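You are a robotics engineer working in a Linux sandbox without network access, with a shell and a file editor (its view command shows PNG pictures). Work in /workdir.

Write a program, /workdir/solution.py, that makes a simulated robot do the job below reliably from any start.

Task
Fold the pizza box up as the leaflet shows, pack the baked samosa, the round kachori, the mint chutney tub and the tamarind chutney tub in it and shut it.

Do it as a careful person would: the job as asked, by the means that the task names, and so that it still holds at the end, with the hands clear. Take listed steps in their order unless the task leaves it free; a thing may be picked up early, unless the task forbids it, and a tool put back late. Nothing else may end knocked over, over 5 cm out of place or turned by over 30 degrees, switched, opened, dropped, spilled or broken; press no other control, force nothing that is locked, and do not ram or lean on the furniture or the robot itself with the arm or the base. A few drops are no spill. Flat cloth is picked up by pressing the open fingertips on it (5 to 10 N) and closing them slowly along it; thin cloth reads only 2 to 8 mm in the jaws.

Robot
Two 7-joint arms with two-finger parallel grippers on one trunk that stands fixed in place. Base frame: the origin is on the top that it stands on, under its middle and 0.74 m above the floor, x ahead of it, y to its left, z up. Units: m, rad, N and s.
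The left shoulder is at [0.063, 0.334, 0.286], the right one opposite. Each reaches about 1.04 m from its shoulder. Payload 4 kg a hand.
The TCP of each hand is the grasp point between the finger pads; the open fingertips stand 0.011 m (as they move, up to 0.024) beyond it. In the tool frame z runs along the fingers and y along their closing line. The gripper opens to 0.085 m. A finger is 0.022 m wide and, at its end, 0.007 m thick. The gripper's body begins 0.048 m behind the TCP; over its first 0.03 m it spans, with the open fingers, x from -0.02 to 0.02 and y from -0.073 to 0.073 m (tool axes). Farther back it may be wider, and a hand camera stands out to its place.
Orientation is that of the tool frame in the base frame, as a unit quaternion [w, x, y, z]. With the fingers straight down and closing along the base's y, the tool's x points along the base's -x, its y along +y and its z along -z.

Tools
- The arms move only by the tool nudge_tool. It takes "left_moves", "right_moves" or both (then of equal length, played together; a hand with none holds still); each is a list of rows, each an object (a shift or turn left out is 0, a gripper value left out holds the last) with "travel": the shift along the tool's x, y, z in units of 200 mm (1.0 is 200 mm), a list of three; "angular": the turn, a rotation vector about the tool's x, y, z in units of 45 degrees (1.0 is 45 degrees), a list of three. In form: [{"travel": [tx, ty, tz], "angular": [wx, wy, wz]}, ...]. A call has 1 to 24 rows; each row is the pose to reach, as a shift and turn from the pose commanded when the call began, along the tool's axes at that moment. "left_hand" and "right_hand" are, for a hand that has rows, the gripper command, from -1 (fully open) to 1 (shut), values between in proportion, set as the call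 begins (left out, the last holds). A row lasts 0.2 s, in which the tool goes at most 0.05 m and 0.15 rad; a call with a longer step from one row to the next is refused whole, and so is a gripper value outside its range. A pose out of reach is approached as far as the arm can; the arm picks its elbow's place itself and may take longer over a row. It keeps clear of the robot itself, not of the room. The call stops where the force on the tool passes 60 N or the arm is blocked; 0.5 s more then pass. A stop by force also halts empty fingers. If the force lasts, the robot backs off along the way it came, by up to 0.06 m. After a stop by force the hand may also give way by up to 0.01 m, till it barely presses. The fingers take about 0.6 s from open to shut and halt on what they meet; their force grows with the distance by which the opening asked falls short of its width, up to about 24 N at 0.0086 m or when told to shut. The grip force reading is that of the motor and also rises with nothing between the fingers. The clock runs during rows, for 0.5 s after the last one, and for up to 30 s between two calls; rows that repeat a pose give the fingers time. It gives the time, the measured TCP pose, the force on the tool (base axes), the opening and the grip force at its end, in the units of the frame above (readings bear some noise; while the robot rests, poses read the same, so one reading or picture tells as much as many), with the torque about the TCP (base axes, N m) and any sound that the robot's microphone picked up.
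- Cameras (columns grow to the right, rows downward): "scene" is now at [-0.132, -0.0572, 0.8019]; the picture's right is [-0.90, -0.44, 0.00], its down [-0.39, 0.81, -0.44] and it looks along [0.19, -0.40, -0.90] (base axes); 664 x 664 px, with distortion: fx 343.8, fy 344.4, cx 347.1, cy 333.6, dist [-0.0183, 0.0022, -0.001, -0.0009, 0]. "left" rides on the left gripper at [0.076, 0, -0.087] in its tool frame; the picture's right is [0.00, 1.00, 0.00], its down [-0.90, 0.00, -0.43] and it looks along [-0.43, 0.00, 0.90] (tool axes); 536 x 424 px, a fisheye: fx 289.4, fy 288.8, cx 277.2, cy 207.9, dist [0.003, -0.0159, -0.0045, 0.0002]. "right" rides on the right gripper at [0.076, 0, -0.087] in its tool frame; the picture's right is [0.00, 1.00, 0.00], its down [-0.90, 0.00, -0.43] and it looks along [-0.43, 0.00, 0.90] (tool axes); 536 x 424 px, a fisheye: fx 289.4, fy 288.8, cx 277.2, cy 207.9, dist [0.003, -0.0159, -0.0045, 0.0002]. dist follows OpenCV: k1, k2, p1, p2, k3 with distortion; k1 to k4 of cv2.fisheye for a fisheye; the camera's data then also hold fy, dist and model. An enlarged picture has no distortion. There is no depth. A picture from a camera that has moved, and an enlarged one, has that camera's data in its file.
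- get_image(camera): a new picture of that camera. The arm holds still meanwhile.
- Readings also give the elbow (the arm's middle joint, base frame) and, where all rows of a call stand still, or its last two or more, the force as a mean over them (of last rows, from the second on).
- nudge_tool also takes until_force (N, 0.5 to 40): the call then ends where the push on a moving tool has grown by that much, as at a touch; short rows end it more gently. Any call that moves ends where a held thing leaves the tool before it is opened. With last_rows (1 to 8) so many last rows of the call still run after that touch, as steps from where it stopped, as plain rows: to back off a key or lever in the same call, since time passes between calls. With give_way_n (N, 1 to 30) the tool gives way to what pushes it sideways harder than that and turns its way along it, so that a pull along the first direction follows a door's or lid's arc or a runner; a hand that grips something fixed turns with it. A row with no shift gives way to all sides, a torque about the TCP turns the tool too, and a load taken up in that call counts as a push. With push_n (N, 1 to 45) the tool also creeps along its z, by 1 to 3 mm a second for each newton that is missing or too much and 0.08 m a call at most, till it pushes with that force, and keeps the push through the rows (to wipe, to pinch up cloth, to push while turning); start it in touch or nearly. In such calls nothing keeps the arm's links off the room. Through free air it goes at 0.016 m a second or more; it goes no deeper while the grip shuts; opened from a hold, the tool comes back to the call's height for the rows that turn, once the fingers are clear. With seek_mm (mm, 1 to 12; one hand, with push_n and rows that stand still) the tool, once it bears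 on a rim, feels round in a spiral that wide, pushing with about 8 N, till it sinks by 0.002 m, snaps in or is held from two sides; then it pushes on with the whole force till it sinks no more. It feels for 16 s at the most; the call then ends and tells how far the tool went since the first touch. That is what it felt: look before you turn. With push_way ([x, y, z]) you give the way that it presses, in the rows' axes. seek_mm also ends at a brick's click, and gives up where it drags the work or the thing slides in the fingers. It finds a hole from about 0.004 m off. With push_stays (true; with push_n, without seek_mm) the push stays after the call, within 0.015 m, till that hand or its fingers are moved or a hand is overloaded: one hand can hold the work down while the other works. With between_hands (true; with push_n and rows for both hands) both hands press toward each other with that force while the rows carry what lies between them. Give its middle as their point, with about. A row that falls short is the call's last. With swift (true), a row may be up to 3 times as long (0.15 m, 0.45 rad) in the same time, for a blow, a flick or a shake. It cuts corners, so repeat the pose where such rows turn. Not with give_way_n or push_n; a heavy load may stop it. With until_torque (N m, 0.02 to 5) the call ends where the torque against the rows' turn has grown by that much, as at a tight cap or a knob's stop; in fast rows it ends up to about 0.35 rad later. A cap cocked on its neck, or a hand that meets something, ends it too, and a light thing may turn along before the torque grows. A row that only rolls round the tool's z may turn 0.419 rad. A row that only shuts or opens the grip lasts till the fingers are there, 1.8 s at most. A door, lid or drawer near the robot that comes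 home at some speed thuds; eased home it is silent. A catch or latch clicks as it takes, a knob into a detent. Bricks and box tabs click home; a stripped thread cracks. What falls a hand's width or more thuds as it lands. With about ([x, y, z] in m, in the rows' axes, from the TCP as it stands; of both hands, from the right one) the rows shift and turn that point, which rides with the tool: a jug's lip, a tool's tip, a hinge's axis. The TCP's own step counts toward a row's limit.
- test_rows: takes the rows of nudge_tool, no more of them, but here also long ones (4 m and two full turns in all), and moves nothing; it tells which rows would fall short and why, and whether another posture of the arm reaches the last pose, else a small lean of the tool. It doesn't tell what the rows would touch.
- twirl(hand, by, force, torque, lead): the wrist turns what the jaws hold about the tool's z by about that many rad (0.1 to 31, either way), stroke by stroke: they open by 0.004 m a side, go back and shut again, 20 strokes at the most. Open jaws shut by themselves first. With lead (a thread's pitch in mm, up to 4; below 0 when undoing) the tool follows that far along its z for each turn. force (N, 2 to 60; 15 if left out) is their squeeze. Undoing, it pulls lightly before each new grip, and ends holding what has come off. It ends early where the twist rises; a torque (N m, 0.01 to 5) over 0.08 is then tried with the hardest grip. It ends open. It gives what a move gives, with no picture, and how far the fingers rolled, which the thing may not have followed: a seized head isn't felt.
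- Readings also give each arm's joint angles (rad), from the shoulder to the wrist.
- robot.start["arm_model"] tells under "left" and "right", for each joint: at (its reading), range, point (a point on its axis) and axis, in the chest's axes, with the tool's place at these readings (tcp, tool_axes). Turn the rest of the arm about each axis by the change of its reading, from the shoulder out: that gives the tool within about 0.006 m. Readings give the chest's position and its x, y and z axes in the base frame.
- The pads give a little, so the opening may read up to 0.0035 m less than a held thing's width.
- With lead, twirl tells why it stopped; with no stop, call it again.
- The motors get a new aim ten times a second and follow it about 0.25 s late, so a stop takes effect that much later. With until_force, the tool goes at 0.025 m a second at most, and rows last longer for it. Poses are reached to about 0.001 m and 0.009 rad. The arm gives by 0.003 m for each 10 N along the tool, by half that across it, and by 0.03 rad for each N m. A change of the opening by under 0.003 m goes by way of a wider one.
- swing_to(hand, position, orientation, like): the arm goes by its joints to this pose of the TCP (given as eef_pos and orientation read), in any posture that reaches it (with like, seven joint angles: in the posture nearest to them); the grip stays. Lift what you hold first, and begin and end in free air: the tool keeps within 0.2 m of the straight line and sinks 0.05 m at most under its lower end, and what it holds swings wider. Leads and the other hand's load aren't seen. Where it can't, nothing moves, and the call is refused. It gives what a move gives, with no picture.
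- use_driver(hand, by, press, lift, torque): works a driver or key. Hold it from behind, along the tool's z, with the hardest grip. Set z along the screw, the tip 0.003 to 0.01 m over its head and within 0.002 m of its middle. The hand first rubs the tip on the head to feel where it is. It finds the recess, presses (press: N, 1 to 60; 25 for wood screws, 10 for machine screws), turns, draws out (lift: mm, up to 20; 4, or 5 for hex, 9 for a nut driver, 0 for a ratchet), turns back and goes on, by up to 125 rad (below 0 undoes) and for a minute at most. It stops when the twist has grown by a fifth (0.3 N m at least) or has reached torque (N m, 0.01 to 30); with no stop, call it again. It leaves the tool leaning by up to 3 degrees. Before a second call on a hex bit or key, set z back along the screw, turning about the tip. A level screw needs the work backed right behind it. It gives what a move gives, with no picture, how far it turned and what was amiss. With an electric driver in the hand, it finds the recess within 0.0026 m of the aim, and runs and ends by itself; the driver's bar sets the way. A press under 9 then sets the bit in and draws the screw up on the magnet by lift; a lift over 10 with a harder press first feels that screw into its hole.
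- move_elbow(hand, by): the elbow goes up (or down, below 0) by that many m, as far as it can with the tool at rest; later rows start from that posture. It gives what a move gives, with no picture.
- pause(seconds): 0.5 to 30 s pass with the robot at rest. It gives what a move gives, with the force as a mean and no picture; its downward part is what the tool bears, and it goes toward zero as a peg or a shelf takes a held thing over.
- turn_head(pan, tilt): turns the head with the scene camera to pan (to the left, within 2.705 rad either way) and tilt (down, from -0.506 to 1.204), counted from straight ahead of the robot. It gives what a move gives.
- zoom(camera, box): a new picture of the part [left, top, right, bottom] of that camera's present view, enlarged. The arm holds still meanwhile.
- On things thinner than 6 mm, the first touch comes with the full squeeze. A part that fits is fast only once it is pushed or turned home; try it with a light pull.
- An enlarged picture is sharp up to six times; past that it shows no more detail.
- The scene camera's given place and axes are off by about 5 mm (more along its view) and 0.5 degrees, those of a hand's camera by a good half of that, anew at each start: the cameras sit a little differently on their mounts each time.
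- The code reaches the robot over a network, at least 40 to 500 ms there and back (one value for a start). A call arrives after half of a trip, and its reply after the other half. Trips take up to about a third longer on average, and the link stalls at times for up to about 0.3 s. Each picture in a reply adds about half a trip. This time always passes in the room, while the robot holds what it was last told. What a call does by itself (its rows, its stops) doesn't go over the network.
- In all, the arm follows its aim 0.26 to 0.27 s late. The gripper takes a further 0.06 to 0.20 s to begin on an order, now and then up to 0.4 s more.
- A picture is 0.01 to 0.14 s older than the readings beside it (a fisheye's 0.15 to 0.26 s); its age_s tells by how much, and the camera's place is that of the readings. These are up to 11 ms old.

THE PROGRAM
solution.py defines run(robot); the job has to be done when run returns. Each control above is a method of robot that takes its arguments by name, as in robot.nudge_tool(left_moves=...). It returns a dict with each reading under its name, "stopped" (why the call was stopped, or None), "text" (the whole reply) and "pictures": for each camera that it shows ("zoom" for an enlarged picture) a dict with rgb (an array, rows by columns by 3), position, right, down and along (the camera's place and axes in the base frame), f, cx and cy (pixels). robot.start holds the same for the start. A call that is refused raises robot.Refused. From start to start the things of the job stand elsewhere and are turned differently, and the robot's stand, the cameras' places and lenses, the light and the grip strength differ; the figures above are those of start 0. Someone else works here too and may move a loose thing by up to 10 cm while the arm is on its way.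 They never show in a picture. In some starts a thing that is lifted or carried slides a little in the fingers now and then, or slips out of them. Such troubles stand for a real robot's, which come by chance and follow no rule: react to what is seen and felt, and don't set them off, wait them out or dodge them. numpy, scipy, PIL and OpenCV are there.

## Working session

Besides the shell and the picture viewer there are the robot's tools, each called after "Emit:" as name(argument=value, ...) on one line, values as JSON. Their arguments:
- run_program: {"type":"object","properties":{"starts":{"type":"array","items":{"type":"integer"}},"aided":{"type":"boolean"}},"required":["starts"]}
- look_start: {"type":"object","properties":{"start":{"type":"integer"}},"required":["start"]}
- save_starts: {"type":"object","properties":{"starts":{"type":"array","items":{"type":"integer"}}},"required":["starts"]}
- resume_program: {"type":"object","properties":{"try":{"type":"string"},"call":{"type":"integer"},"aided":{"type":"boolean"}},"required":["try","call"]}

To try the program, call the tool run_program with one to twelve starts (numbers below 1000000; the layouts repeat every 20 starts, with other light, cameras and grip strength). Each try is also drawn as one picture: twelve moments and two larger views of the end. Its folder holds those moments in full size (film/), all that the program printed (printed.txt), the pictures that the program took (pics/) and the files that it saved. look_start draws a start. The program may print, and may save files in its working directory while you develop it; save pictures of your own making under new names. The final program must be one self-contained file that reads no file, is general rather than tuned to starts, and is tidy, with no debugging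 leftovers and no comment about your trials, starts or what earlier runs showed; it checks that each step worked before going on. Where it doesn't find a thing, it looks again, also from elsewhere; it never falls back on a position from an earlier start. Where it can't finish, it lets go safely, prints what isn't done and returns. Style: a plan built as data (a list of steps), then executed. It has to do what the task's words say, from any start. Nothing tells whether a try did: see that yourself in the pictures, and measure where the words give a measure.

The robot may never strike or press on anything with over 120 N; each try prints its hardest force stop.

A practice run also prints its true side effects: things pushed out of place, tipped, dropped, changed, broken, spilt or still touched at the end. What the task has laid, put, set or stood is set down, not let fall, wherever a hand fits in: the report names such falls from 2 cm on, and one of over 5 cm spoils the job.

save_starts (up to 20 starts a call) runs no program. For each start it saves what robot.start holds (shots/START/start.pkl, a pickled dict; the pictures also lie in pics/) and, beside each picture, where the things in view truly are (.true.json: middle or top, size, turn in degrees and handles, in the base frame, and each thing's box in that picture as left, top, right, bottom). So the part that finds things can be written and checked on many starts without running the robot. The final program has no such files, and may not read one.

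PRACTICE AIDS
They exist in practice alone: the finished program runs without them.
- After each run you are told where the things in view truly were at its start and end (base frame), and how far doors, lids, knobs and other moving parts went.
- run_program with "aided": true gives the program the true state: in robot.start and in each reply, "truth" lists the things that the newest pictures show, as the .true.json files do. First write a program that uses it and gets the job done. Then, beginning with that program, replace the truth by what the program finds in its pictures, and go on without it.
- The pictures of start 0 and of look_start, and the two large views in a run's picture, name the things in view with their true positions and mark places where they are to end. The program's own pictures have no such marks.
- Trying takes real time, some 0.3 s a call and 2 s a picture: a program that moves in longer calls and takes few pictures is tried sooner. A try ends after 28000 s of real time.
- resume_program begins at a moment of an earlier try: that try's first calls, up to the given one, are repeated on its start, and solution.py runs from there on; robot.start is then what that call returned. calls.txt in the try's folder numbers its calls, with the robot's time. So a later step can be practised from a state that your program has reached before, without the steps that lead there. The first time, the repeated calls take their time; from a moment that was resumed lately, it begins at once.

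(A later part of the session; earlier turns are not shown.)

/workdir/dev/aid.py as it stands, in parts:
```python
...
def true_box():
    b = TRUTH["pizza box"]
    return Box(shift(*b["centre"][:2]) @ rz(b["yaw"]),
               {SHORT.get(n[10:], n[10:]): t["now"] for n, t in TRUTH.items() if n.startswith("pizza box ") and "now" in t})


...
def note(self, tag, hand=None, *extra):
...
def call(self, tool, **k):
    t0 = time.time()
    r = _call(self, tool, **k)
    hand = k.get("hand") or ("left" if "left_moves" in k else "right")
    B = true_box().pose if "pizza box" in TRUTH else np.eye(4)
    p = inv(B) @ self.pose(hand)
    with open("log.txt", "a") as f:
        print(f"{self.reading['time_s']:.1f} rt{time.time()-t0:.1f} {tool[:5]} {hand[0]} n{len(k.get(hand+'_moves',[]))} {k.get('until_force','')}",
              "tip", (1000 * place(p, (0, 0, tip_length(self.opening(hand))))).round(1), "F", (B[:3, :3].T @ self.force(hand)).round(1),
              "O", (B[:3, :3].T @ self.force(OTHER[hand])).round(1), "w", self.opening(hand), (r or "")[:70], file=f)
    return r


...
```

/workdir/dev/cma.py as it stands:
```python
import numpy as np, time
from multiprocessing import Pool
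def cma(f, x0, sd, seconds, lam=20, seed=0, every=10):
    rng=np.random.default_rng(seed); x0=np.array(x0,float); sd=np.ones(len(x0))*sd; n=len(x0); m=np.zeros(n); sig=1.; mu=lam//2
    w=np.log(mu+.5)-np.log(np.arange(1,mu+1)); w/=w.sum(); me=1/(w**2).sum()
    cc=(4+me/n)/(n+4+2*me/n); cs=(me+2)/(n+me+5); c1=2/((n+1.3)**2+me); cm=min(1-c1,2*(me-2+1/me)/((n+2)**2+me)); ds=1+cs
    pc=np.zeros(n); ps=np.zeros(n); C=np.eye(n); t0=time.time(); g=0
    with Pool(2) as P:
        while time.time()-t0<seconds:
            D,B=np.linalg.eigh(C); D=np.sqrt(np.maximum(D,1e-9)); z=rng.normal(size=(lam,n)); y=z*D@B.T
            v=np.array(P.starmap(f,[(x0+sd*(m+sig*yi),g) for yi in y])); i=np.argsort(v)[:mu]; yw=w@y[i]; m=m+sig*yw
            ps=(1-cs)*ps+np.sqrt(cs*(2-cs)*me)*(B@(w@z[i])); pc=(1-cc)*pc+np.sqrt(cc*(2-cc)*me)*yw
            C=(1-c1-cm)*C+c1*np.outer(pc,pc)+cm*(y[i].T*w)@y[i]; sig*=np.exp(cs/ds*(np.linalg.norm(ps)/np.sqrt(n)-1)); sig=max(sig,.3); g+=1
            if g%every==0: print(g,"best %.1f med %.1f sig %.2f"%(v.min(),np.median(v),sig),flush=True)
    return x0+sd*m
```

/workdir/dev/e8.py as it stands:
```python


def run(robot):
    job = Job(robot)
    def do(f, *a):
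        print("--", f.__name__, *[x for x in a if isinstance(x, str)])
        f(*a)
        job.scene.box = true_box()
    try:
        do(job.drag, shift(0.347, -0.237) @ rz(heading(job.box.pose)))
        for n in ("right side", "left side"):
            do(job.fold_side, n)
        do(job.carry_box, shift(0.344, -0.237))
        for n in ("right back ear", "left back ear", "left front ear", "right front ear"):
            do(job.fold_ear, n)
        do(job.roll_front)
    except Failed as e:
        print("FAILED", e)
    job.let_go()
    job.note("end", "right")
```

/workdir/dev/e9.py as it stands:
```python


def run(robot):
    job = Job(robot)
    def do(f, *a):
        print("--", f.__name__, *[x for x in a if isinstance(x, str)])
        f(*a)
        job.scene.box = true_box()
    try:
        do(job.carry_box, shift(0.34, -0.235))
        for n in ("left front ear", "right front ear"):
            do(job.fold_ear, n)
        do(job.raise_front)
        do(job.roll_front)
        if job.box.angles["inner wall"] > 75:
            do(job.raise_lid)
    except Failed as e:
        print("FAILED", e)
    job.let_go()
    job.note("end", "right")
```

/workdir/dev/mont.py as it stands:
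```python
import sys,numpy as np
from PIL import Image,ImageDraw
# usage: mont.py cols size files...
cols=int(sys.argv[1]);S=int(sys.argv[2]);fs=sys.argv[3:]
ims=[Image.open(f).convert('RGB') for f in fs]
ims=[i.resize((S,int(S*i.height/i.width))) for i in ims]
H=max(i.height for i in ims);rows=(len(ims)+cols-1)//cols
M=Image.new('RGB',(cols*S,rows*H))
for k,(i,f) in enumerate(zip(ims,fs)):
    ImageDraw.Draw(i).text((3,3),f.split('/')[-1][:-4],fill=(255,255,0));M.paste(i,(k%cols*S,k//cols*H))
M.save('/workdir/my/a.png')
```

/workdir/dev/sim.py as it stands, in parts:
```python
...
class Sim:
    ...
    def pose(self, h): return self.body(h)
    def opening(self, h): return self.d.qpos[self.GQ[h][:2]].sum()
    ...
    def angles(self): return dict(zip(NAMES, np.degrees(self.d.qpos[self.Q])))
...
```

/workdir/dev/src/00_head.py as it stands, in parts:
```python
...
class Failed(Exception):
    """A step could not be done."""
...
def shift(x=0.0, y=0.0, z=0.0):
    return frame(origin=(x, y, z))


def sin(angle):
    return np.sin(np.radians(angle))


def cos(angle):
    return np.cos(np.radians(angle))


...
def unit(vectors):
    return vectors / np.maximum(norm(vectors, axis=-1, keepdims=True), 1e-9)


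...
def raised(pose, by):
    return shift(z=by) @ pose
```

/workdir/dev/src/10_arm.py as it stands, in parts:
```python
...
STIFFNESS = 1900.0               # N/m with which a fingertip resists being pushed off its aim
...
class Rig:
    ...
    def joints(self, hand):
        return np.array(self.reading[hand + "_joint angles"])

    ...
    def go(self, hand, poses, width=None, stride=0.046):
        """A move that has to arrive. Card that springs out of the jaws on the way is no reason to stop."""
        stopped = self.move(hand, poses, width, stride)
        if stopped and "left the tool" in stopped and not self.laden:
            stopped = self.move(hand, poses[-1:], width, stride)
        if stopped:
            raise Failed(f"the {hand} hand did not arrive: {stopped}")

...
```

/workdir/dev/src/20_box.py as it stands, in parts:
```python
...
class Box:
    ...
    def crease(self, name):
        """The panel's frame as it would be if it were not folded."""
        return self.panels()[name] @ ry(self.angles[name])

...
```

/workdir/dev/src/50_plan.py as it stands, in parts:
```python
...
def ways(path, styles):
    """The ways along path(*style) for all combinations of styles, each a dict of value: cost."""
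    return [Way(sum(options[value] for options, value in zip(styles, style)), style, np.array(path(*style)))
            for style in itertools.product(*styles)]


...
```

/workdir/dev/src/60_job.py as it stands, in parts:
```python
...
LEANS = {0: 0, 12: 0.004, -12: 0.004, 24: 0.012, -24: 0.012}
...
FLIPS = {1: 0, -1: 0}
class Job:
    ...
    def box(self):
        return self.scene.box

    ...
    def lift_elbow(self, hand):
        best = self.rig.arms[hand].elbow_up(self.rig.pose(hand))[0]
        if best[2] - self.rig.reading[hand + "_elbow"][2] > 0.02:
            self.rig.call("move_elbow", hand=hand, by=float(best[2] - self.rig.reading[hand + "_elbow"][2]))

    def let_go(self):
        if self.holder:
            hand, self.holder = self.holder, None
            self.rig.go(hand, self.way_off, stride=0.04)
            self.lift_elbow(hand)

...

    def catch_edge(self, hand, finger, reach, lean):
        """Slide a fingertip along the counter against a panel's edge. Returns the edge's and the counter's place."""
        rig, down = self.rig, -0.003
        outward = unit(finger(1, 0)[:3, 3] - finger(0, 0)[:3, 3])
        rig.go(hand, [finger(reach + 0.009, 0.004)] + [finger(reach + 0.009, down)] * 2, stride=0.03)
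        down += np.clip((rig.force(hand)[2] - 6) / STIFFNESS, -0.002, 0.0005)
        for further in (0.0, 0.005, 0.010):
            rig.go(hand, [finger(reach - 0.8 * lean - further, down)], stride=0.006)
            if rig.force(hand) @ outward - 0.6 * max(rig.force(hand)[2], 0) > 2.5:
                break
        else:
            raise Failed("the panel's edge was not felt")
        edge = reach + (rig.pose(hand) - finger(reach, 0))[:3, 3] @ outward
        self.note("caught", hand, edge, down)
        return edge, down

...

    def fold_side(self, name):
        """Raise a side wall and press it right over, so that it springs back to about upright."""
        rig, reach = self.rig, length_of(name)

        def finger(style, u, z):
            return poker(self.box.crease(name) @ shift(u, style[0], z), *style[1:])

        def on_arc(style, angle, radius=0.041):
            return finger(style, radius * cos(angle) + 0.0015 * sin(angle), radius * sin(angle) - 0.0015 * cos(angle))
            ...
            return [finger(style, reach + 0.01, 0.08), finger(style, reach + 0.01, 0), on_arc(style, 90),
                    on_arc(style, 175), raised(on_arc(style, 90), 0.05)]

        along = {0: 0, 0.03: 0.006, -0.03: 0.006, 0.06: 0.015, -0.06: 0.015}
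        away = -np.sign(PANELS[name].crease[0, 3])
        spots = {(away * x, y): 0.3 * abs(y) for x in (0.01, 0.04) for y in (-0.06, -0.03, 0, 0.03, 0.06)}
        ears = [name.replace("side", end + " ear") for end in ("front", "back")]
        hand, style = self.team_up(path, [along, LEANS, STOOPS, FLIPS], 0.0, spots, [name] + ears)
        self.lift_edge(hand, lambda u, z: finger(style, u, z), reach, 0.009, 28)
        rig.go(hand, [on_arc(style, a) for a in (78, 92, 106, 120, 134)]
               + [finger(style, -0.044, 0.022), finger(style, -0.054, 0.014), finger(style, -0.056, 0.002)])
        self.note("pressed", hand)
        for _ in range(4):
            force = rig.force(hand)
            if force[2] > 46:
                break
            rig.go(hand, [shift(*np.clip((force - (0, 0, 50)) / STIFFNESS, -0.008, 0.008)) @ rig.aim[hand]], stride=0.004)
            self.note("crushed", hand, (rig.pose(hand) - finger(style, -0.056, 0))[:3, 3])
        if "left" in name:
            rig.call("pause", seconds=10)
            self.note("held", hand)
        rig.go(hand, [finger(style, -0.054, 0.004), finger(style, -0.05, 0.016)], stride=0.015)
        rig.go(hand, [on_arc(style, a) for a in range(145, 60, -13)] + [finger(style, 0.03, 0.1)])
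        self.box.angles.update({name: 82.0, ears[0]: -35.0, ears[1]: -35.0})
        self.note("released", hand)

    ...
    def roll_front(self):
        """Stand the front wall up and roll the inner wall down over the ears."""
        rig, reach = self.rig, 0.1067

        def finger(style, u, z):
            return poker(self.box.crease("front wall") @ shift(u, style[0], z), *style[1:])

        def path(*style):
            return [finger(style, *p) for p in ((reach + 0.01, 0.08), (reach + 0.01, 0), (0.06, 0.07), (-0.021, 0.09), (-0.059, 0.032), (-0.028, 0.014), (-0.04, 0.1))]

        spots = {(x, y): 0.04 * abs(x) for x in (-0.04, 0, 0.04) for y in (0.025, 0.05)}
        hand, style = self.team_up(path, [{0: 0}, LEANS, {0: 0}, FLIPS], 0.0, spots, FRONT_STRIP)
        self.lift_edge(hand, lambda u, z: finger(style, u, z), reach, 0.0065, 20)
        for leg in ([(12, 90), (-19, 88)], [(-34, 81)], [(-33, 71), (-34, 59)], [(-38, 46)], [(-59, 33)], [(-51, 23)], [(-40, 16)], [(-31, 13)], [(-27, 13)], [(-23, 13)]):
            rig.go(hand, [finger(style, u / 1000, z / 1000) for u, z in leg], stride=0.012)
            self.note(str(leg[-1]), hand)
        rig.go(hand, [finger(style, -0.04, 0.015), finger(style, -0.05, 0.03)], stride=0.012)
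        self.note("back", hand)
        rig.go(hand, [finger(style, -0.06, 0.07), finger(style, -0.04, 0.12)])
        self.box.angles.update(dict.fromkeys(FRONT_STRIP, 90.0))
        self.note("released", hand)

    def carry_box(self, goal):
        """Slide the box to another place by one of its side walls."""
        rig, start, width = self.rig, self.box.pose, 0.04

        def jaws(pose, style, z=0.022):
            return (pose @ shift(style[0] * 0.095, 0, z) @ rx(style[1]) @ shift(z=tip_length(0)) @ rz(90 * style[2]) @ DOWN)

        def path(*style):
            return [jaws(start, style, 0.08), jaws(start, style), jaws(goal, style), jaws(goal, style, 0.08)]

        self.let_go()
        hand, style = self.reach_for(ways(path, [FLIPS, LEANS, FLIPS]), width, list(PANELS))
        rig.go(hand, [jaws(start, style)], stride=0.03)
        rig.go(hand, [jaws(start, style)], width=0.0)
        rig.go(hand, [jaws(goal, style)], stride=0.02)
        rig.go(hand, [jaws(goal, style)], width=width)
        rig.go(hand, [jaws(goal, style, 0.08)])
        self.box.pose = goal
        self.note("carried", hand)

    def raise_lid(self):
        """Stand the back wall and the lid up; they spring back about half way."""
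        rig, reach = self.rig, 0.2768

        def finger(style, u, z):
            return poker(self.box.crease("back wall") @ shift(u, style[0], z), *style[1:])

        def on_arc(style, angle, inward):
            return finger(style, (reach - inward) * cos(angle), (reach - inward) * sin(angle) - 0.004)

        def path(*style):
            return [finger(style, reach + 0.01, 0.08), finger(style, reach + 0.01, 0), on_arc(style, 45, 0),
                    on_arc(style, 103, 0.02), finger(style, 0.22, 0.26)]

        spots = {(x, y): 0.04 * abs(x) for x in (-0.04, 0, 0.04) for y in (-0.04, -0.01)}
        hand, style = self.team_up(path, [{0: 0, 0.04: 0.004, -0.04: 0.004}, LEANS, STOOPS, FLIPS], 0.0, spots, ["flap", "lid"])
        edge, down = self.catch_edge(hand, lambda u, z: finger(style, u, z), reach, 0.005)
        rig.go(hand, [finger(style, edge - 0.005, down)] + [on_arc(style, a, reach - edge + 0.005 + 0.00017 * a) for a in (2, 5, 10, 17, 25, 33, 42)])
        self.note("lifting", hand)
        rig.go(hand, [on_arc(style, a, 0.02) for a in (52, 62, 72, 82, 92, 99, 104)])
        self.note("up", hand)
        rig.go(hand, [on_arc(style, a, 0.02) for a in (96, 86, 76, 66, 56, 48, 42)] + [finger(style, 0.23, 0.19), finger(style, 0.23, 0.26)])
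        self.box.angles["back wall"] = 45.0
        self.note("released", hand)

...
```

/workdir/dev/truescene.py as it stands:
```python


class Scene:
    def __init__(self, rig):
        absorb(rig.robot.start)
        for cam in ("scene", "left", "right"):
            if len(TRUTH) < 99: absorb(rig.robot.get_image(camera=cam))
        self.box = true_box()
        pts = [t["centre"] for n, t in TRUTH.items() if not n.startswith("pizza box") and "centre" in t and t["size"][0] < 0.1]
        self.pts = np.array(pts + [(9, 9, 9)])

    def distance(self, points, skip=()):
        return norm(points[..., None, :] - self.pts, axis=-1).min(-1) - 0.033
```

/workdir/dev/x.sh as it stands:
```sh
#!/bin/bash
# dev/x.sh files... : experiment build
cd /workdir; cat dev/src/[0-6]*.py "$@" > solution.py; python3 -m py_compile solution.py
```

```bash
cd /workdir; cat /tmp/t8.txt | cut -c1-200; cat runs/028_start3/log.txt | cut -c1-130 | sed -n '4,9p;20,40p'; grep -n "" runs/028_start3/calls.txt | sed -n 28,40p | cut -c1-80
```

```text
10 best 0.8 med 3.6 sig 0.98
20 best 0.3 med 2.2 sig 0.77
30 best 0.2 med 1.5 sig 0.60
40 best 0.1 med 1.0 sig 0.63
[11.0, 94.0, -22.0, 100.0, -40.0, 84.0, -36.0, 86.0, -46.0, 64.0, -51.0, 45.0, -77.0, 37.0, -56.0, 19.0, -38.0, 5.0, -25.0, 12.0, -29.0, 8.0, 78.0]
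79 [(0, 29), (1, 18), (0, 21), (0, 21), (1, 12), (0, 42), (0, 27), (0, 39), (0, 31), (0, 23), (0, 58), (0, 26)]
82 [(1, 12), (1, 13), (1, 11), (1, 8), (1, 8), (0, 21), (1, 12), (1, 18), (0, 14), (1, 8), (1, 21), (1, 16)]
85 [(1, 9), (0, 10), (1, 7), (1, 7), (1, 8), (1, 10), (1, 8), (1, 9), (0, 8), (1, 6), (1, 11), (1, 8)]
88 [(1, 8), (0, 9), (1, 7), (1, 9), (1, 16), (1, 9), (1, 8), (1, 8), (0, 8), (1, 6), (1, 9), (1, 8)]
[11. 94.] fw=70 wt=12 iw=10 rs=83 rfe=87 F [ 0.3 -2.4  0.6] | rightppad/iw:1 rightmpad/iw:1
[-22. 100.] fw=90 wt=12 iw=11 rs=83 rfe=91 F [ 0.  -3.1 -1. ] | fw/rfe:3 fw/lfe:3 rightppad/iw:1 rightmpad/iw:1
[-40.  84.] fw=90 wt=27 iw=19 rs=83 rfe=92 F [ 0.1 -3.2  2.8] | fw/rfe:3 fw/lfe:3 rightppad/iw:2 rightmpad/iw:2
[-36.  86.] fw=90 wt=29 iw=18 rs=83 rfe=92 F [-0.9 -0.2  5.1] | rightppad/iw:2 rightmpad/iw:2
[-46.  64.] fw=88 wt=52 iw=20 rs=84 rfe=91 F [-0.  -0.2  4.7] | rightppad/iw:2 rightmpad/iw:2
[-51.  45.] fw=89 wt=78 iw=19 rs=87 rfe=93 F [ 2.1 -0.3  8.1] | wt/rfe:2 wt/lfe:2 rightppad/iw:4 rightmpad/iw:4
[-77.  37.] fw=90 wt=87 iw=17 rs=88 rfe=92 F [ 0.1 -2.5  5.2] | fw/rfe:5 fw/lfe:5 wt/rfe:1 wt/lfe:1 rightppad/iw:2 rightmpad/iw:2
[-56.  19.] fw=88 wt=95 iw=37 rs=88 rfe=90 F [0.  6.2 1.8] | fw/rfe:2 fw/lfe:2 wt/rfe:1 wt/lfe:1 iw/rfe:4 iw/lfe:4 rightppad/iw:3 rightmpad/iw:3
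[-38.   5.] fw=89 wt=97 iw=65 rs=88 rfe=90 F [-0.7  3.3  5.6] | fw/rfe:2 fw/lfe:2 wt/rfe:4 wt/lfe:4 iw/rfe:4 iw/lfe:4 rightppad/iw:2 rightmpad/iw:3
[-25.  12.] fw=89 wt=90 iw=91 rs=88 rfe=90 LOCK F [ -0.   25.2 -17.5] | fw/rfe:2 fw/lfe:2 iw/rfe:11 iw/lfe:11 iw/rightpfol:12 iw/rightmfol:13
[-29.   8.] fw=89 wt=90 iw=90 rs=88 rfe=90 LOCK F [0.3 5.1 1.1] | iw/rightpfol:2 iw/rightmfol:3
16.6 rt4.7 nudge l n5  tip [1.5 0.3 2.6] F [-0.1  2.8 11.7] O [ 0.3 -0.2  0.2] w 0.0 
19.1 rt7.6 nudge l n9  tip [100.4 -18.1   2.8] F [-4.4  2.5 11.1] O [ 0.2 -1.2  0.1] w 0.0 
20.4 rt2.6 nudge l n3  tip [40.9 -4.7 84.4] F [ 0.4 -0.3 -0.2] O [0.5 0.9 0.4] w 0.0 
25.4 rt7.2 nudge l n16  tip [-35.7  -6.8  83.7] F [-0.9  0.1 -0.1] O [-0.4  0.1 -0.4] w 0.0 
26.9 rt3.1 nudge l n5  tip [-35.   -8.2   7.3] F [-2.   5.6 19.1] O [-0.5  1.1 -0.5] w 0.0 
28.1 rt4.0 nudge l n3  tip [-35.1  -8.2   7.3] F [-0.6  5.4 35.3] O [0.  0.6 1.2] w 0.0 
49.0 rt4.5 nudge l n6  tip [-35.9  -6.   83. ] F [0.  0.  0.2] O [-0.3 -0.3  0.6] w 0.0 
57.2 rt13.0 nudge l n13  tip [109.4 533.  296.4] F [ 0.   0.5 -0.6] O [ 1.   1.2 -0.4] w 0.0 
62.0 rt9.9 nudge r n21  tip [68.6  5.9 91.2] F [ 0.   0.  -0.3] O [ 0.8 -0.2  0.2] w 0.0 
66.6 rt8.5 nudge r n20  tip [ 9.2  5.5 87.4] F [ 0.4 -0.5 -0.4] O [0.4 0.3 0.5] w 0.0 
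68.2 rt4.2 nudge r n5  tip [10.3  6.7 11.4] F [-4.7 -6.  34.1] O [-0.4 -0.6  0.3] w 0.0 
69.0 rt2.2 nudge r n1  tip [10.2  6.6 11.4] F [ 1.6  1.5 38.1] O [-0.6 -0.2 -0.5] w 0.0 
69.8 rt2.0 nudge r n1  tip [10.2  6.6 11.5] F [-0.4  2.  45.5] O [ 0.9 -0.1  0. ] w 0.0 
74.0 rt11.0 nudge l n14  tip [-163.9   24.8   83. ] F [0.3 0.3 0.1] O [ 0.4 -0.1 45.9] w 0.0 
76.4 rt7.1 nudge l n5  tip [-161.    24.8    0.6] F [0.4 0.7 3.5] O [ 0.   0.  47.1] w 0.0 
77.5 rt3.0 nudge l n3  tip [-153.5   25.     0.7] F [-9.2  2.4  7.3] O [ 0.  -0.5 46.3] w 0.0 
80.0 rt6.6 nudge l n9  tip [-159.1   24.     0.6] F [-0.4  3.4  8.7] O [ 1.   0.3 45.9] w 0.0 
82.5 rt6.5 nudge l n9  tip [-122.2   23.6   41.8] F [-0.5 -0.1 -1.1] O [ 0.4  0.8 46. ] w 0.0 
83.6 rt2.8 nudge l n2  tip [-122.1   23.3   91.7] F [ 0.9 -0.8  0.2] O [ 0.1  0.9 46. ] w 0.0 
85.4 rt4.4 nudge r n6  tip [ 9.8  6.7 85.9] F [ 0.8 -0.1  0. ] O [-0.1  0.3  0.4] w 0.0 
87.6 rt5.0 move_ r n0  tip [ 9.3  6.4 85.6] F [-0.5  0.1  0.7] O [-0.5 -0.2 -1. ] w 0.0 
28:28 43.5 s get_image
29:29 44.5 s nudge_tool
30:30 46.9 s nudge_tool
31:31 47.0 s get_image
32:32 49.0 s nudge_tool
33:33 57.2 s nudge_tool
34:34 62.0 s nudge_tool
35:35 66.6 s nudge_tool
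36:36 68.2 s nudge_tool
37:37 69.0 s nudge_tool
38:38 69.8 s nudge_tool
39:39 74.0 s nudge_tool
40:40 76.4 s nudge_tool
```

```bash
cd /workdir; python3 - <<'EOF'
s=open('dev/src/60_job.py').read()
a=s.index("    def catch_edge(");b=s.index("    def fold_side(")
s=s[:a]+'''    def catch_edge(self, hand, finger, reach, push):
        """Slide a fingertip along the counter till it pushes on a panel's edge with about this force.

        Returns the edge's place, how far the aim lies beyond it, and the counter's height.
        """
        rig, down, lean = self.rig, -0.003, (push - 3) / STIFFNESS + 0.003
        outward = unit(finger(1, 0)[:3, 3] - finger(0, 0)[:3, 3])
        rig.go(hand, [finger(reach + 0.009, 0.004)] + [finger(reach + 0.009, down)] * 2, stride=0.03)
        down += np.clip((rig.force(hand)[2] - 4) / STIFFNESS, -0.0015, 0.001)
        for _ in range(4):
            rig.go(hand, [finger(reach - lean, down)], stride=0.006)
            force = rig.force(hand) @ outward
            if force > 0.9 * push:
                break
            lean += min((1.1 * push - force) / STIFFNESS * 1.4, 0.006)
        else:
            raise Failed("the panel's edge was not felt")
        edge = reach + (rig.pose(hand) - finger(reach, 0))[:3, 3] @ outward
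        self.note("caught", hand, edge, edge - reach + lean, down)
        return edge, edge - reach + lean, down

    def lift_edge(self, hand, finger, reach, push, scrub):
        """Lift a panel that lies flat to 65 degrees. finger(u, z) is the tool u out and z up from its crease.

        Friction on the edge lifts it at first, by the angle scrub. The panel then springs back to a
        little above the counter, and the fingertip takes it again, now from below its edge.
        """
        rig = self.rig
        outward = unit(finger(1, 0)[:3, 3] - finger(0, 0)[:3, 3])
        edge, lean, down = self.catch_edge(hand, finger, reach, push)

        def arc(inward, sink, angles):
            return [finger((edge - inward) * cos(a), max((edge - inward) * sin(a) - sink, down)) for a in angles]

        rig.go(hand, arc(lean, 0.002, scrub * np.array([0, 0.2, 0.45, 0.7, 1, 1, 0.65]))
               + [finger(edge + 0.004, 0.3 * reach * sin(scrub)), finger(edge + 0.005, down)])
        self.note("scrubbed", hand)
        rig.go(hand, [finger(edge, down)] + arc(0.8 * lean, 0.0045, (0, 8, 14, 21)) + arc(0.5 * lean, 0.0045, (30, 41, 53, 65)))
        self.note("lifted", hand)
        if rig.force(hand) @ outward < 0.08 / reach:
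            rig.go(hand, [raised(rig.aim[hand], 0.05)])
            raise Failed("its edge slipped off the finger")

'''+s[b:]
s=s.replace("reach, 0.009, 28)","reach, 15, 32)").replace("reach, 0.0065, 20)","reach, 12, 24)")
s=s.replace("edge, down = self.catch_edge(hand, lambda u, z: finger(style, u, z), reach, 0.005)","edge, _, down = self.catch_edge(hand, lambda u, z: finger(style, u, z), reach, 8)")
s=s.replace("for leg in ([(12, 90), (-19, 88)], [(-34, 81)], [(-33, 71), (-34, 59)], [(-38, 46)], [(-59, 33)], [(-51, 23)], [(-40, 16)], [(-31, 13)], [(-27, 13)], [(-23, 13)]):",
 "for leg in ([(12, 90), (-20, 92)], [(-38, 82)], [(-44, 64)], [(-50, 46)], [(-68, 36)], [(-55, 20)], [(-39, 10)], [(-30, 10)], [(-26, 10)], [(-22, 10)]):")
s=s.replace("ways(path, [FLIPS, LEANS, FLIPS]), width","ways(path, [{s: 0 for s, n in ((1, 'right side'), (-1, 'left side')) if self.box.angles[n] > 60}, LEANS, FLIPS]), width")
s=s.replace('''        if "left" in name:
            rig.call("pause", seconds=10)
            self.note("held", hand)
''','')
open('dev/src/60_job.py','w').write(s)
s=open('dev/e8.py').read()
a=s.index("        do(job.drag");b=s.index('        for n in ("right back ear"')
open('dev/e9.py','w').write(s[:a]+'''        do(job.carry_box, shift(0.344, -0.237))
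        do(job.fold_side, "left side")
'''+s[b:])
EOF
dev/x.sh dev/aid.py dev/truescene.py dev/e9.py
```

```text
(no output)
```

Emit:
resume_program(try="028_start3", call=32, aided=true)

```text
start 3: the program ran to its end; ended at 126 s after 51 calls; force stops 0; side effects: home box left back ear is still touched; picture: runs/029_start3/film.png
truly, at the start (base frame, m): pizza box middle [0.246, -0.214, 0.002], turned -4.0 degrees; baked samosa middle [0.037, 0.167, 0.013], turned -169.0 degrees; pizza box inside top [0.246, -0.212, 0.003], turned -4.0 degrees; round kachori middle [0.287, 0.276, 0.014], turned 102.0 degrees; mint chutney tub middle [0.167, 0.204, 0.016], turned -11.0 degrees; tamarind chutney tub middle [0.356, 0.193, 0.016], turned -114.0 degrees; pizza box right lid wing middle [0.369, 0.021, 0.002], turned to 0.0 degrees (shut 90.0, open 0.0); pizza box right back ear middle [0.371, -0.1, 0.002], turned to 0.0 degrees (shut 90.0, open 0.0); pizza box lid middle [0.262, 0.025, 0.002], turned to 0.0 degrees (shut 90.0, open 0.0); pizza box back wall middle [0.254, -0.092, 0.002], turned to -0.0 degrees (shut 90.0, open 0.0); pizza box lid flap middle [0.27, 0.137, 0.002], turned to 0.0 degrees (shut 90.0, open 0.0); pizza box right side middle [0.363, -0.222, 0.002], turned to 0.0 degrees (shut 90.0, open 0.0); pizza box left lid wing middle [0.156, 0.036, 0.002], turned to 0.0 degrees (shut 90.0, open 0.0); pizza box left back ear middle [0.137, -0.084, 0.002], turned to 0.0 degrees (shut 90.0, open 0.0); pink cone lid middle [0.295, 0.425, 0.01], turned 90.0 degrees; brown cone lid middle [0.295, 0.515, 0.01], turned 90.0 degrees
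truly, at the end (base frame, m): pizza box middle [0.36, -0.248, 0.002], turned -1.0 degrees; baked samosa middle [0.037, 0.167, 0.013], turned -169.0 degrees; pizza box inside top [0.36, -0.247, 0.003], turned -1.0 degrees; round kachori middle [0.287, 0.276, 0.014], turned 102.0 degrees; mint chutney tub middle [0.167, 0.204, 0.016], turned -11.0 degrees; tamarind chutney tub middle [0.356, 0.193, 0.016], turned -114.0 degrees; pizza box left back ear middle [0.281, -0.126, 0.026], turned to 12.7 degrees (shut 90.0, open 0.0); pizza box back wall middle [0.363, -0.126, 0.002], turned to -0.0 degrees (shut 90.0, open 0.0); pizza box left side middle [0.272, -0.246, 0.027], turned to 97.2 degrees (shut 90.0, open 0.0); pizza box left lid wing middle [0.258, -0.003, 0.002], turned to 0.3 degrees (shut 90.0, open 0.0); pizza box right side middle [0.454, -0.25, 0.027], turned to 84.6 degrees (shut 90.0, open 0.0); pizza box right back ear middle [0.428, -0.154, 0.03], turned to 85.7 degrees (shut 90.0, open 0.0); pizza box lid middle [0.365, -0.009, 0.002], turned to 0.0 degrees (shut 90.0, open 0.0); pizza box front wall middle [0.358, -0.371, 0.002], turned to 0.7 degrees (shut 90.0, open 0.0); pizza box left front ear middle [0.249, -0.36, 0.029], turned to -43.6 degrees (shut 90.0, open 0.0); pizza box right front ear middle [0.47, -0.366, 0.025], turned to -40.1 degrees (shut 90.0, open 0.0)
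truly, parts that move: pizza box right lid wing turns from 90 (shut) to 0 (open) degrees: 0 at the start, 0 to 0.1 on the way, 0 at the end; pizza box right back ear turns from 90 (shut) to 0 (open) degrees: 0 at the start, -78.8 to 160.3 on the way, 85.7 at the end; pizza box lid turns from 90 (shut) to 0 (open) degrees: 0 at the start, 0 to 0 on the way, 0 at the end; pizza box back wall turns from 90 (shut) to 0 (open) degrees: -0 at the start, -0.2 to 0.5 on the way, -0 at the end; pizza box lid flap turns from 90 (shut) to 0 (open) degrees: 0 at the start, 0 to 0 on the way, 0 at the end; pizza box right side turns from 90 (shut) to 0 (open) degrees: 0 at the start, 0 to 162.5 on the way, 84.6 at the end; pizza box left lid wing turns from 90 (shut) to 0 (open) degrees: 0 at the start, 0 to 0.3 on the way, 0.3 at the end; pizza box left back ear turns from 90 (shut) to 0 (open) degrees: 0 at the start, -78.9 to 15 on the way, 12.7 at the end
-- carry_box
63s carried: rs=89 rfe=-40 rbe=-40 | off [1. 2.] 0.0 tilt 0 F [-0.1  0.7 -0.3] H -0.3 w 0.0403 
-- fold_side left side
  team ('left', (-0.03, 12, 0, -1)) holder [0.006 0.009 0.011] [-0.01 -0.84  0.53] cpu 5.1
87s caught: rs=89 rfe=-40 rbe=-40 | off [0. 0.] 0.0 tilt 0 F [-15.5   3.3   8.6] H 49.2 w 0.0 0.0504 0.0132 -0.0041 
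90s scrubbed: rs=89 rfe=-40 rbe=-40 ls=4 | off [0. 0.] 0.0 tilt 0 F [0.1 1.9 5.1] H 48.0 w 0.0 
92s lifted: rs=89 rfe=-40 rbe=-40 ls=60 | off [1. 0.] 0.0 tilt 0 F [-7.9  0.7  3.6] H 47.0 w 0.0 
94s pressed: rs=89 rfe=-40 rbe=-40 ls=162 lfe=-76 lbe=-76 | off [1. 0.] 0.0 tilt 0 F [-22.1   7.   20.1] H 49.3 w 0.0 
96s crushed: rs=89 rfe=-40 rbe=-40 ls=162 lfe=-79 lbe=-79 | off [1. 0.] 0.0 tilt 0 F [-12.3   6.8  32.8] H 48.2 w 0.0 [-0.0145 -0.0009  0.0122] 
97s crushed: rs=89 rfe=-40 rbe=-40 ls=162 lfe=-79 lbe=-79 | off [1. 0.] 0.0 tilt 0 F [-6.6  5.5 41.5] H 47.5 w 0.0 [-0.0148 -0.0006  0.0118] 
98s crushed: rs=89 rfe=-40 rbe=-40 ls=162 lfe=-79 lbe=-79 | off [1. 0.] 0.0 tilt 0 F [-4.2  3.3 44.7] H 48.8 w 0.0 [-0.0149 -0.0006  0.0118] 
99s crushed: rs=89 rfe=-40 rbe=-40 ls=162 lfe=-79 lbe=-79 | off [1. 0.] 0.0 tilt 0 F [-2.9  1.7 48.1] H 48.0 w 0.0 [-0.0149 -0.0004  0.0115] 
103s released: rs=89 rfe=-40 rbe=-40 ls=94 lfe=-44 lbe=-44 | off [1. 0.] 0.0 tilt 0 F [-0.1  0.9  0. ] H 47.4 w 0.0 
-- fold_ear right back ear
  team ('left', (0, 1)) holder [0.006 0.009 0.011] [-0.01 -0.84  0.53] cpu 0.2
113s swept: rs=89 rfe=-40 rbe=160 ls=94 lfe=-44 lbe=-44 | off [0. 0.] 0.0 tilt 0 F [0.6 0.1 0.1] H 48.0 w 0.0166 
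116s released: rs=85 rfe=-40 rbe=86 ls=94 lfe=-44 lbe=-44 | off [0. 0.] 0.0 tilt 0 F [0.4 0.8 0.6] H 47.3 w 0.0437 
-- fold_ear left back ear
  team ('left', (0, 1)) holder [0.006 0.009 0.011] [-0.01 -0.85  0.53] cpu 0.1
FAILED the left hand did not arrive: stopped in row 11 (left hand): the arm was blocked; the commanded pose is now the measured one
126s end: rs=85 rfe=-40 rbe=86 ls=97 lfe=-44 lbe=13 | off [ 14. -13.] -1.0 tilt 0 F [-0.2 -0.7 -0.7] H -0.4 w 0.0002
```

```bash
cd /workdir; tail -14 runs/029_start3/log.txt | cut -c1-190; ls runs/029_start3/film runs/029_start3/pics | head -60 | tr '\n' ' '; tail -12 runs/029_start3/calls.txt
```

```text
99.1 rt2.6 nudge l n1  tip [-61.7  21.3  14.8] F [-2.9  1.7 48.1] O [ 1.8 -0.4 48. ] w 0.0 
100.5 rt4.4 nudge l n4  tip [-57.   20.7  20.8] F [-4.4  0.5  5.4] O [ 2.2  0.  48. ] w 0.0 
103.0 rt5.9 nudge l n9  tip [-134.3   20.8  100.1] F [-0.1  0.9  0. ] O [ 3.2 -0.4 47.4] w 0.0 
106.4 rt7.4 nudge l n13  tip [164.1 127.2  79.1] F [0.6 0.4 0.3] O [ 2.4 -0.5 47.5] w 0.0445 
107.4 rt2.1 nudge l n2  tip [162.5 125.3  20.6] F [ 0.5 -0.2 -0.1] O [ 2.3  0.1 48.5] w 0.0445 
111.0 rt8.6 nudge l n11  tip [84.4 66.  21.6] F [-0.4 -0.2  0.7] O [ 2.6  0.3 48.5] w 0.0448 
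112.7 rt5.5 nudge l n2  tip [84.9 65.2 19. ] F [0.6 0.1 0.1] O [ 2.3  0.5 48. ] w 0.0166 
113.8 rt2.3 nudge l n2  tip [83.4 64.3 21. ] F [ 0.9  0.6 -0.7] O [ 2.   0.2 48. ] w 0.0437 
115.6 rt4.1 nudge l n6  tip [ 83.4 116.4  79.6] F [0.4 0.8 0.6] O [ 1.1  0.1 47.3] w 0.0437 
117.7 rt5.1 nudge l n6  tip [-162.8  128.8   82.7] F [-0.1  0.4  0.4] O [ 2.3  0.2 48. ] w 0.0437 
119.5 rt4.7 nudge l n2  tip [-163.1  127.5   25.5] F [-0.8  0.1 -0.1] O [ 1.6  0.5 47.9] w 0.0437 
122.8 rt8.4 nudge l n11  tip [-102.   114.3   25. ] F [-1.1 -0.3  0.3] O [ 0.4 -0.5  1.3] w 0.0448 stopped in row 11 (left hand): the arm was blocked; the commanded pose
124.4 rt4.3 nudge r n5  tip [ 13.    3.1 114.2] F [ 0.2 -0.5  0.3] O [ 0.1 -0.3 -0.5] w 0.0002 
125.9 rt4.6 move_ r n0  tip [ 13.    3.2 113.5] F [-0.2 -0.7 -0.7] O [-0.2 -0.4 -0.4] w 0.0002 
runs/029_start3/film: 00_0s.png 01_15s.png 02_27s.png 03_37s.png 04_49s.png 05_55s.png 06_61s.png 07_77s.png 08_90s.png 09_103s.png 10_118s.png 11_126s.png  runs/029_start3/pics: 042_scene.json 042_scene.png 043_left.json 043_left.png 044_right.json 044_right.png 054_left.json 054_left.png 066_left.json 066_left.png 069_left.json 069_left.png 071_left.json 071_left.png 073_left.json 073_left.png 076_left.json 076_left.png 078_left.json 078_left.png 080_left.json 080_left.png 082_left.json 082_left.png 086_left.json 086_left.png 092_left.json 092_left.png 095_left.json 095_left.png 103_right.json 103_right.png 72 111.0 s nudge_tool
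73 112.7 s nudge_tool
74 112.8 s get_image
75 113.8 s nudge_tool
76 115.6 s nudge_tool
77 115.7 s get_image
78 117.7 s nudge_tool
79 119.5 s nudge_tool
80 122.8 s nudge_tool
81 124.4 s nudge_tool
82 125.9 s move_elbow
83 126.0 s get_image
```

```bash
cd /workdir; python3 dev/mont.py 2 700 runs/029_start3/film/10_118s.png runs/029_start3/film/11_126s.png runs/029_start3/film/09_103s.png runs/029_start3/pics/095_left.png
```

```text
(no output)
```

View /workdir/my/a.png

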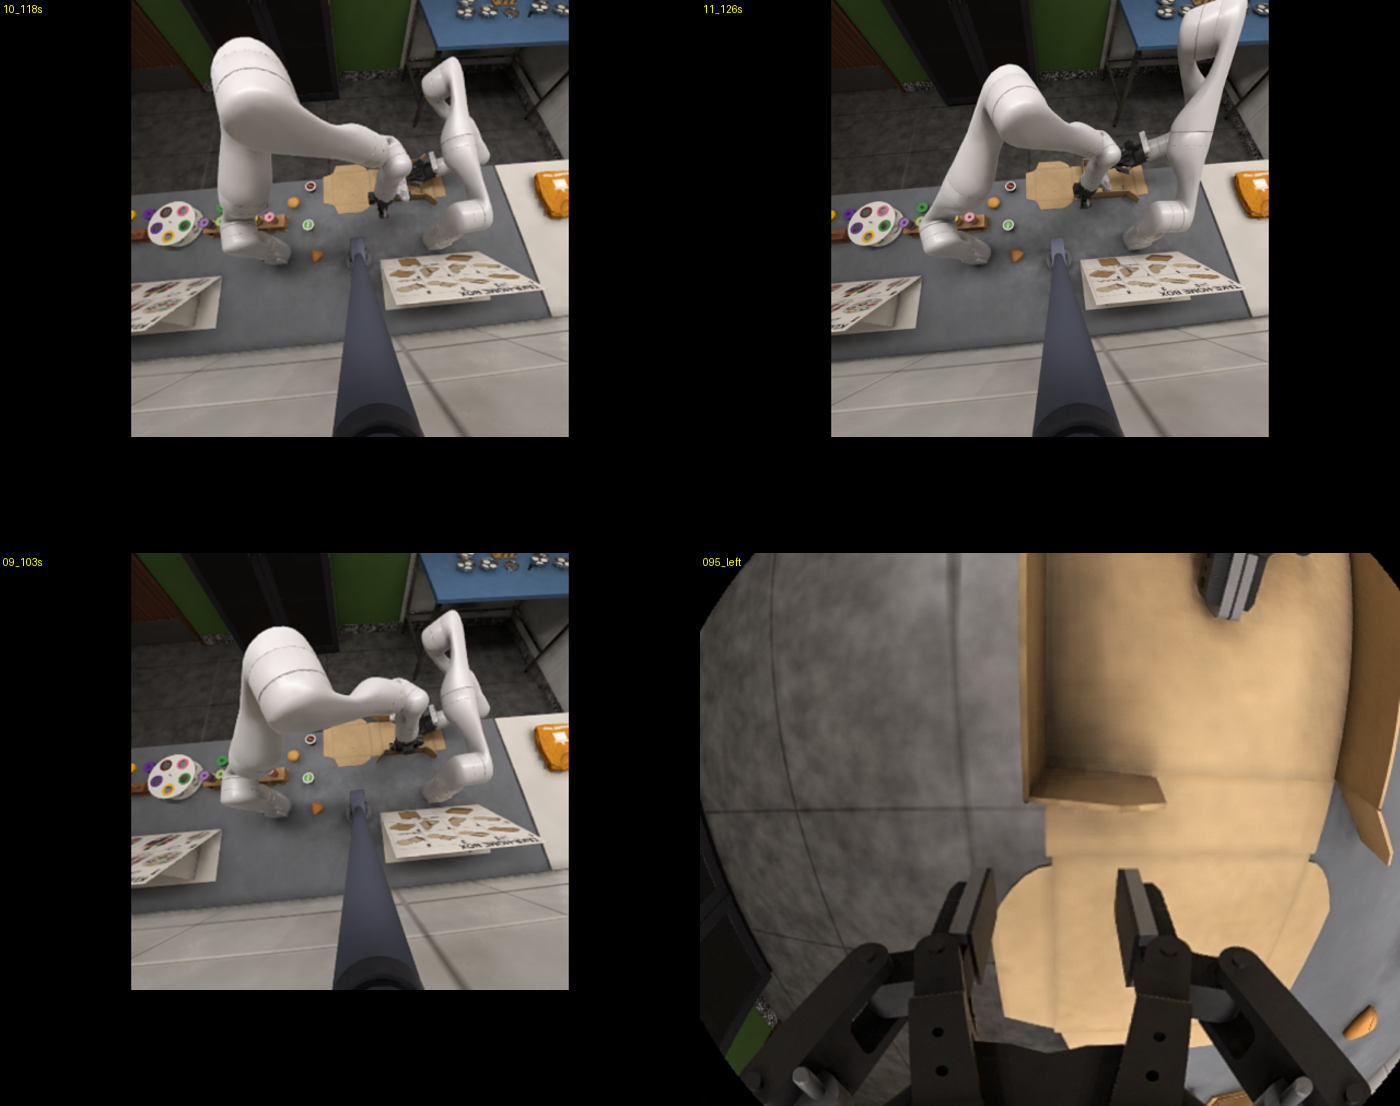

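```bash
cd /workdir; python3 - <<'EOF'
s=open('dev/aid.py').read()
s=s.replace('''"w", self.opening(hand), (r or "")[:70], file=f)''','''"w", self.opening(hand), "q", self.joints(hand).round(2), (r or "")[:70], file=f)
        extra = [l for l in self.reading["text"].splitlines() if not l.startswith(("left_", "right_", "time_s", "chest", "head"))]
        if extra: print("      ", " / ".join(extra)[:400], file=f)''')
open('dev/aid.py','w').write(s)
s=open('dev/e8.py').read()
a=s.index("        do(job.drag");b=s.index('            do(job.fold_ear')
open('dev/e9.py','w').write(s[:a]+'''        print(job.rig.joints("left"), job.rig.joints("right"))
        job.holder = "right"; job.rig.aim["right"] = raised(job.rig.aim["right"], -0.02); job.way_off = [raised(job.rig.pose("right"), z) for z in (0, 0.012, 0.075)]
        try:
            do(job.fold_ear, "left back ear")
        except Failed as e:
            print(e); job.let_go(); job.rig.go("left", [raised(job.rig.aim["left"], 0.07)]); job.lift_elbow("left"); job.note("x", "left"); job.scene.box = true_box()
            do(job.fold_ear, "left back ear")
        for n in ("left front ear", "right front ear"):
'''+s[b:])
EOF
dev/x.sh dev/aid.py dev/truescene.py dev/e9.py
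```

```text
(no output)
```

Emit:
resume_program(try="029_start3", call=76, aided=true)

```text
start 3: the program ran to its end; ended at 181 s after 46 calls; force stops 0; side effects: none; picture: runs/030_start3/film.png
truly, at the start (base frame, m): pizza box middle [0.246, -0.214, 0.002], turned -4.0 degrees; baked samosa middle [0.037, 0.167, 0.013], turned -169.0 degrees; pizza box inside top [0.246, -0.212, 0.003], turned -4.0 degrees; round kachori middle [0.287, 0.276, 0.014], turned 102.0 degrees; mint chutney tub middle [0.167, 0.204, 0.016], turned -11.0 degrees; tamarind chutney tub middle [0.356, 0.193, 0.016], turned -114.0 degrees; pizza box right lid wing middle [0.369, 0.021, 0.002], turned to 0.0 degrees (shut 90.0, open 0.0); pizza box right back ear middle [0.371, -0.1, 0.002], turned to 0.0 degrees (shut 90.0, open 0.0); pizza box lid middle [0.262, 0.025, 0.002], turned to 0.0 degrees (shut 90.0, open 0.0); pizza box back wall middle [0.254, -0.092, 0.002], turned to -0.0 degrees (shut 90.0, open 0.0); pizza box lid flap middle [0.27, 0.137, 0.002], turned to 0.0 degrees (shut 90.0, open 0.0); pizza box right side middle [0.363, -0.222, 0.002], turned to 0.0 degrees (shut 90.0, open 0.0); pizza box left lid wing middle [0.156, 0.036, 0.002], turned to 0.0 degrees (shut 90.0, open 0.0); pizza box left back ear middle [0.137, -0.084, 0.002], turned to 0.0 degrees (shut 90.0, open 0.0); pink cone lid middle [0.295, 0.425, 0.01], turned 90.0 degrees; brown cone lid middle [0.295, 0.515, 0.01], turned 90.0 degrees
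truly, at the end (base frame, m): pizza box middle [0.346, -0.243, 0.002], turned -1.0 degrees; baked samosa middle [0.037, 0.167, 0.013], turned -169.0 degrees; pizza box inside top [0.346, -0.242, 0.003], turned -1.0 degrees; round kachori middle [0.287, 0.276, 0.014], turned 102.0 degrees; mint chutney tub middle [0.167, 0.204, 0.016], turned -11.0 degrees; pizza box inner wall middle [0.344, -0.423, 0.002], turned to -0.0 degrees (shut 90.0, open 0.0); pizza box wall top middle [0.344, -0.394, 0.002], turned to -0.0 degrees (shut 90.0, open 0.0); pizza box front wall middle [0.345, -0.366, 0.002], turned to 0.3 degrees (shut 90.0, open 0.0); pizza box right back ear middle [0.411, -0.149, 0.027], turned to 85.6 degrees (shut 90.0, open 0.0); pizza box left back ear middle [0.285, -0.146, 0.026], turned to 82.7 degrees (shut 90.0, open 0.0); pizza box left front ear middle [0.24, -0.361, 0.028], turned to -28.5 degrees (shut 90.0, open 0.0); pizza box back wall middle [0.348, -0.121, 0.002], turned to 0.1 degrees (shut 90.0, open 0.0); pizza box right front ear middle [0.451, -0.363, 0.027], turned to -29.9 degrees (shut 90.0, open 0.0); pizza box right side middle [0.438, -0.244, 0.027], turned to 89.0 degrees (shut 90.0, open 0.0); pizza box left side middle [0.255, -0.242, 0.027], turned to 92.0 degrees (shut 90.0, open 0.0); pizza box lid middle [0.349, -0.004, 0.002], turned to -0.1 degrees (shut 90.0, open 0.0)
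truly, parts that move: pizza box right lid wing turns from 90 (shut) to 0 (open) degrees: 0 at the start, 0 to 0.1 on the way, 0 at the end; pizza box right back ear turns from 90 (shut) to 0 (open) degrees: 0 at the start, -40.2 to 160.3 on the way, 85.6 at the end; pizza box lid turns from 90 (shut) to 0 (open) degrees: 0 at the start, -0.1 to 0 on the way, -0.1 at the end; pizza box back wall turns from 90 (shut) to 0 (open) degrees: -0 at the start, -0 to 1 on the way, 0.1 at the end; pizza box lid flap turns from 90 (shut) to 0 (open) degrees: 0 at the start, 0 to 0 on the way, 0 at the end; pizza box right side turns from 90 (shut) to 0 (open) degrees: 0 at the start, 0 to 92 on the way, 89 at the end; pizza box left lid wing turns from 90 (shut) to 0 (open) degrees: 0 at the start, 0 to 0.3 on the way, 0.3 at the end; pizza box left back ear turns from 90 (shut) to 0 (open) degrees: 0 at the start, -78.9 to 161.4 on the way, 82.7 at the end
[ 0.897  0.829  0.037  1.272 -0.033  1.042  0.716] [ 0.075  1.281  0.883  2.204 -1.312  1.775 -2.745]
-- fold_ear left back ear
  team ('left', (0, 1)) holder [0.006 0.009 0.011] [-0.01 -0.85  0.53] cpu 0.1
123s swept: rs=85 rfe=-40 rbe=86 ls=85 lfe=-43 lbe=161 | off [ 5. -8.] 0.0 tilt 0 F [ 1.3  0.1 -0.3] H 48.0 w 0.0173 
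126s released: rs=85 rfe=-40 rbe=86 ls=84 lfe=-43 lbe=83 | off [ 5. -8.] 0.0 tilt 0 F [0.9 0.2 0.4] H 49.0 w 0.0441 
-- fold_ear left front ear
  team ('right', (34, 1)) holder [-0.05  -0.006  0.005] [0.21 0.16 0.96] cpu 1.3
150s swept: rs=85 rfe=-40 rbe=86 ls=92 lfe=-22 lbe=83 | off [-5.  1.] -1.0 tilt 0 F [-2.4 -0.5  0.2] H 41.2 w 0.0171 
152s released: rs=85 rfe=-40 rbe=86 ls=92 lfe=-28 lbe=83 | off [-5.  1.] -1.0 tilt 0 F [ 0.2  0.8 -0.8] H 40.6 w 0.0438 
-- fold_ear right front ear
  team ('right', (12, 1)) holder [-0.045 -0.007  0.005] [0.21 0.16 0.96] cpu 0.2
160s swept: rs=92 rfe=-30 rbe=86 ls=92 lfe=-28 lbe=83 | off [ 0. -0.] 0.0 tilt 0 F [ 4.4 -0.1  0.5] H 40.4 w 0.0181 
162s released: rs=89 rfe=-30 rbe=86 ls=92 lfe=-28 lbe=83 | off [ 0. -0.] 0.0 tilt 0 F [-0.3  1.8 -0.7] H 40.0 w 0.044 
-- roll_front
  team ('right', (0, 0, 0, 1)) holder [0.009 0.045 0.007] [-0.4   0.25  0.88] cpu 0.3
FAILED the panel's edge was not felt
181s end: rs=89 rfe=-30 rbe=86 ls=92 lfe=-28 lbe=83 | off [ 0.0175 -0.9998] 0.0 tilt 0 F [-0.5 -0.7 -0.2] H 0.0 w 0.0
```

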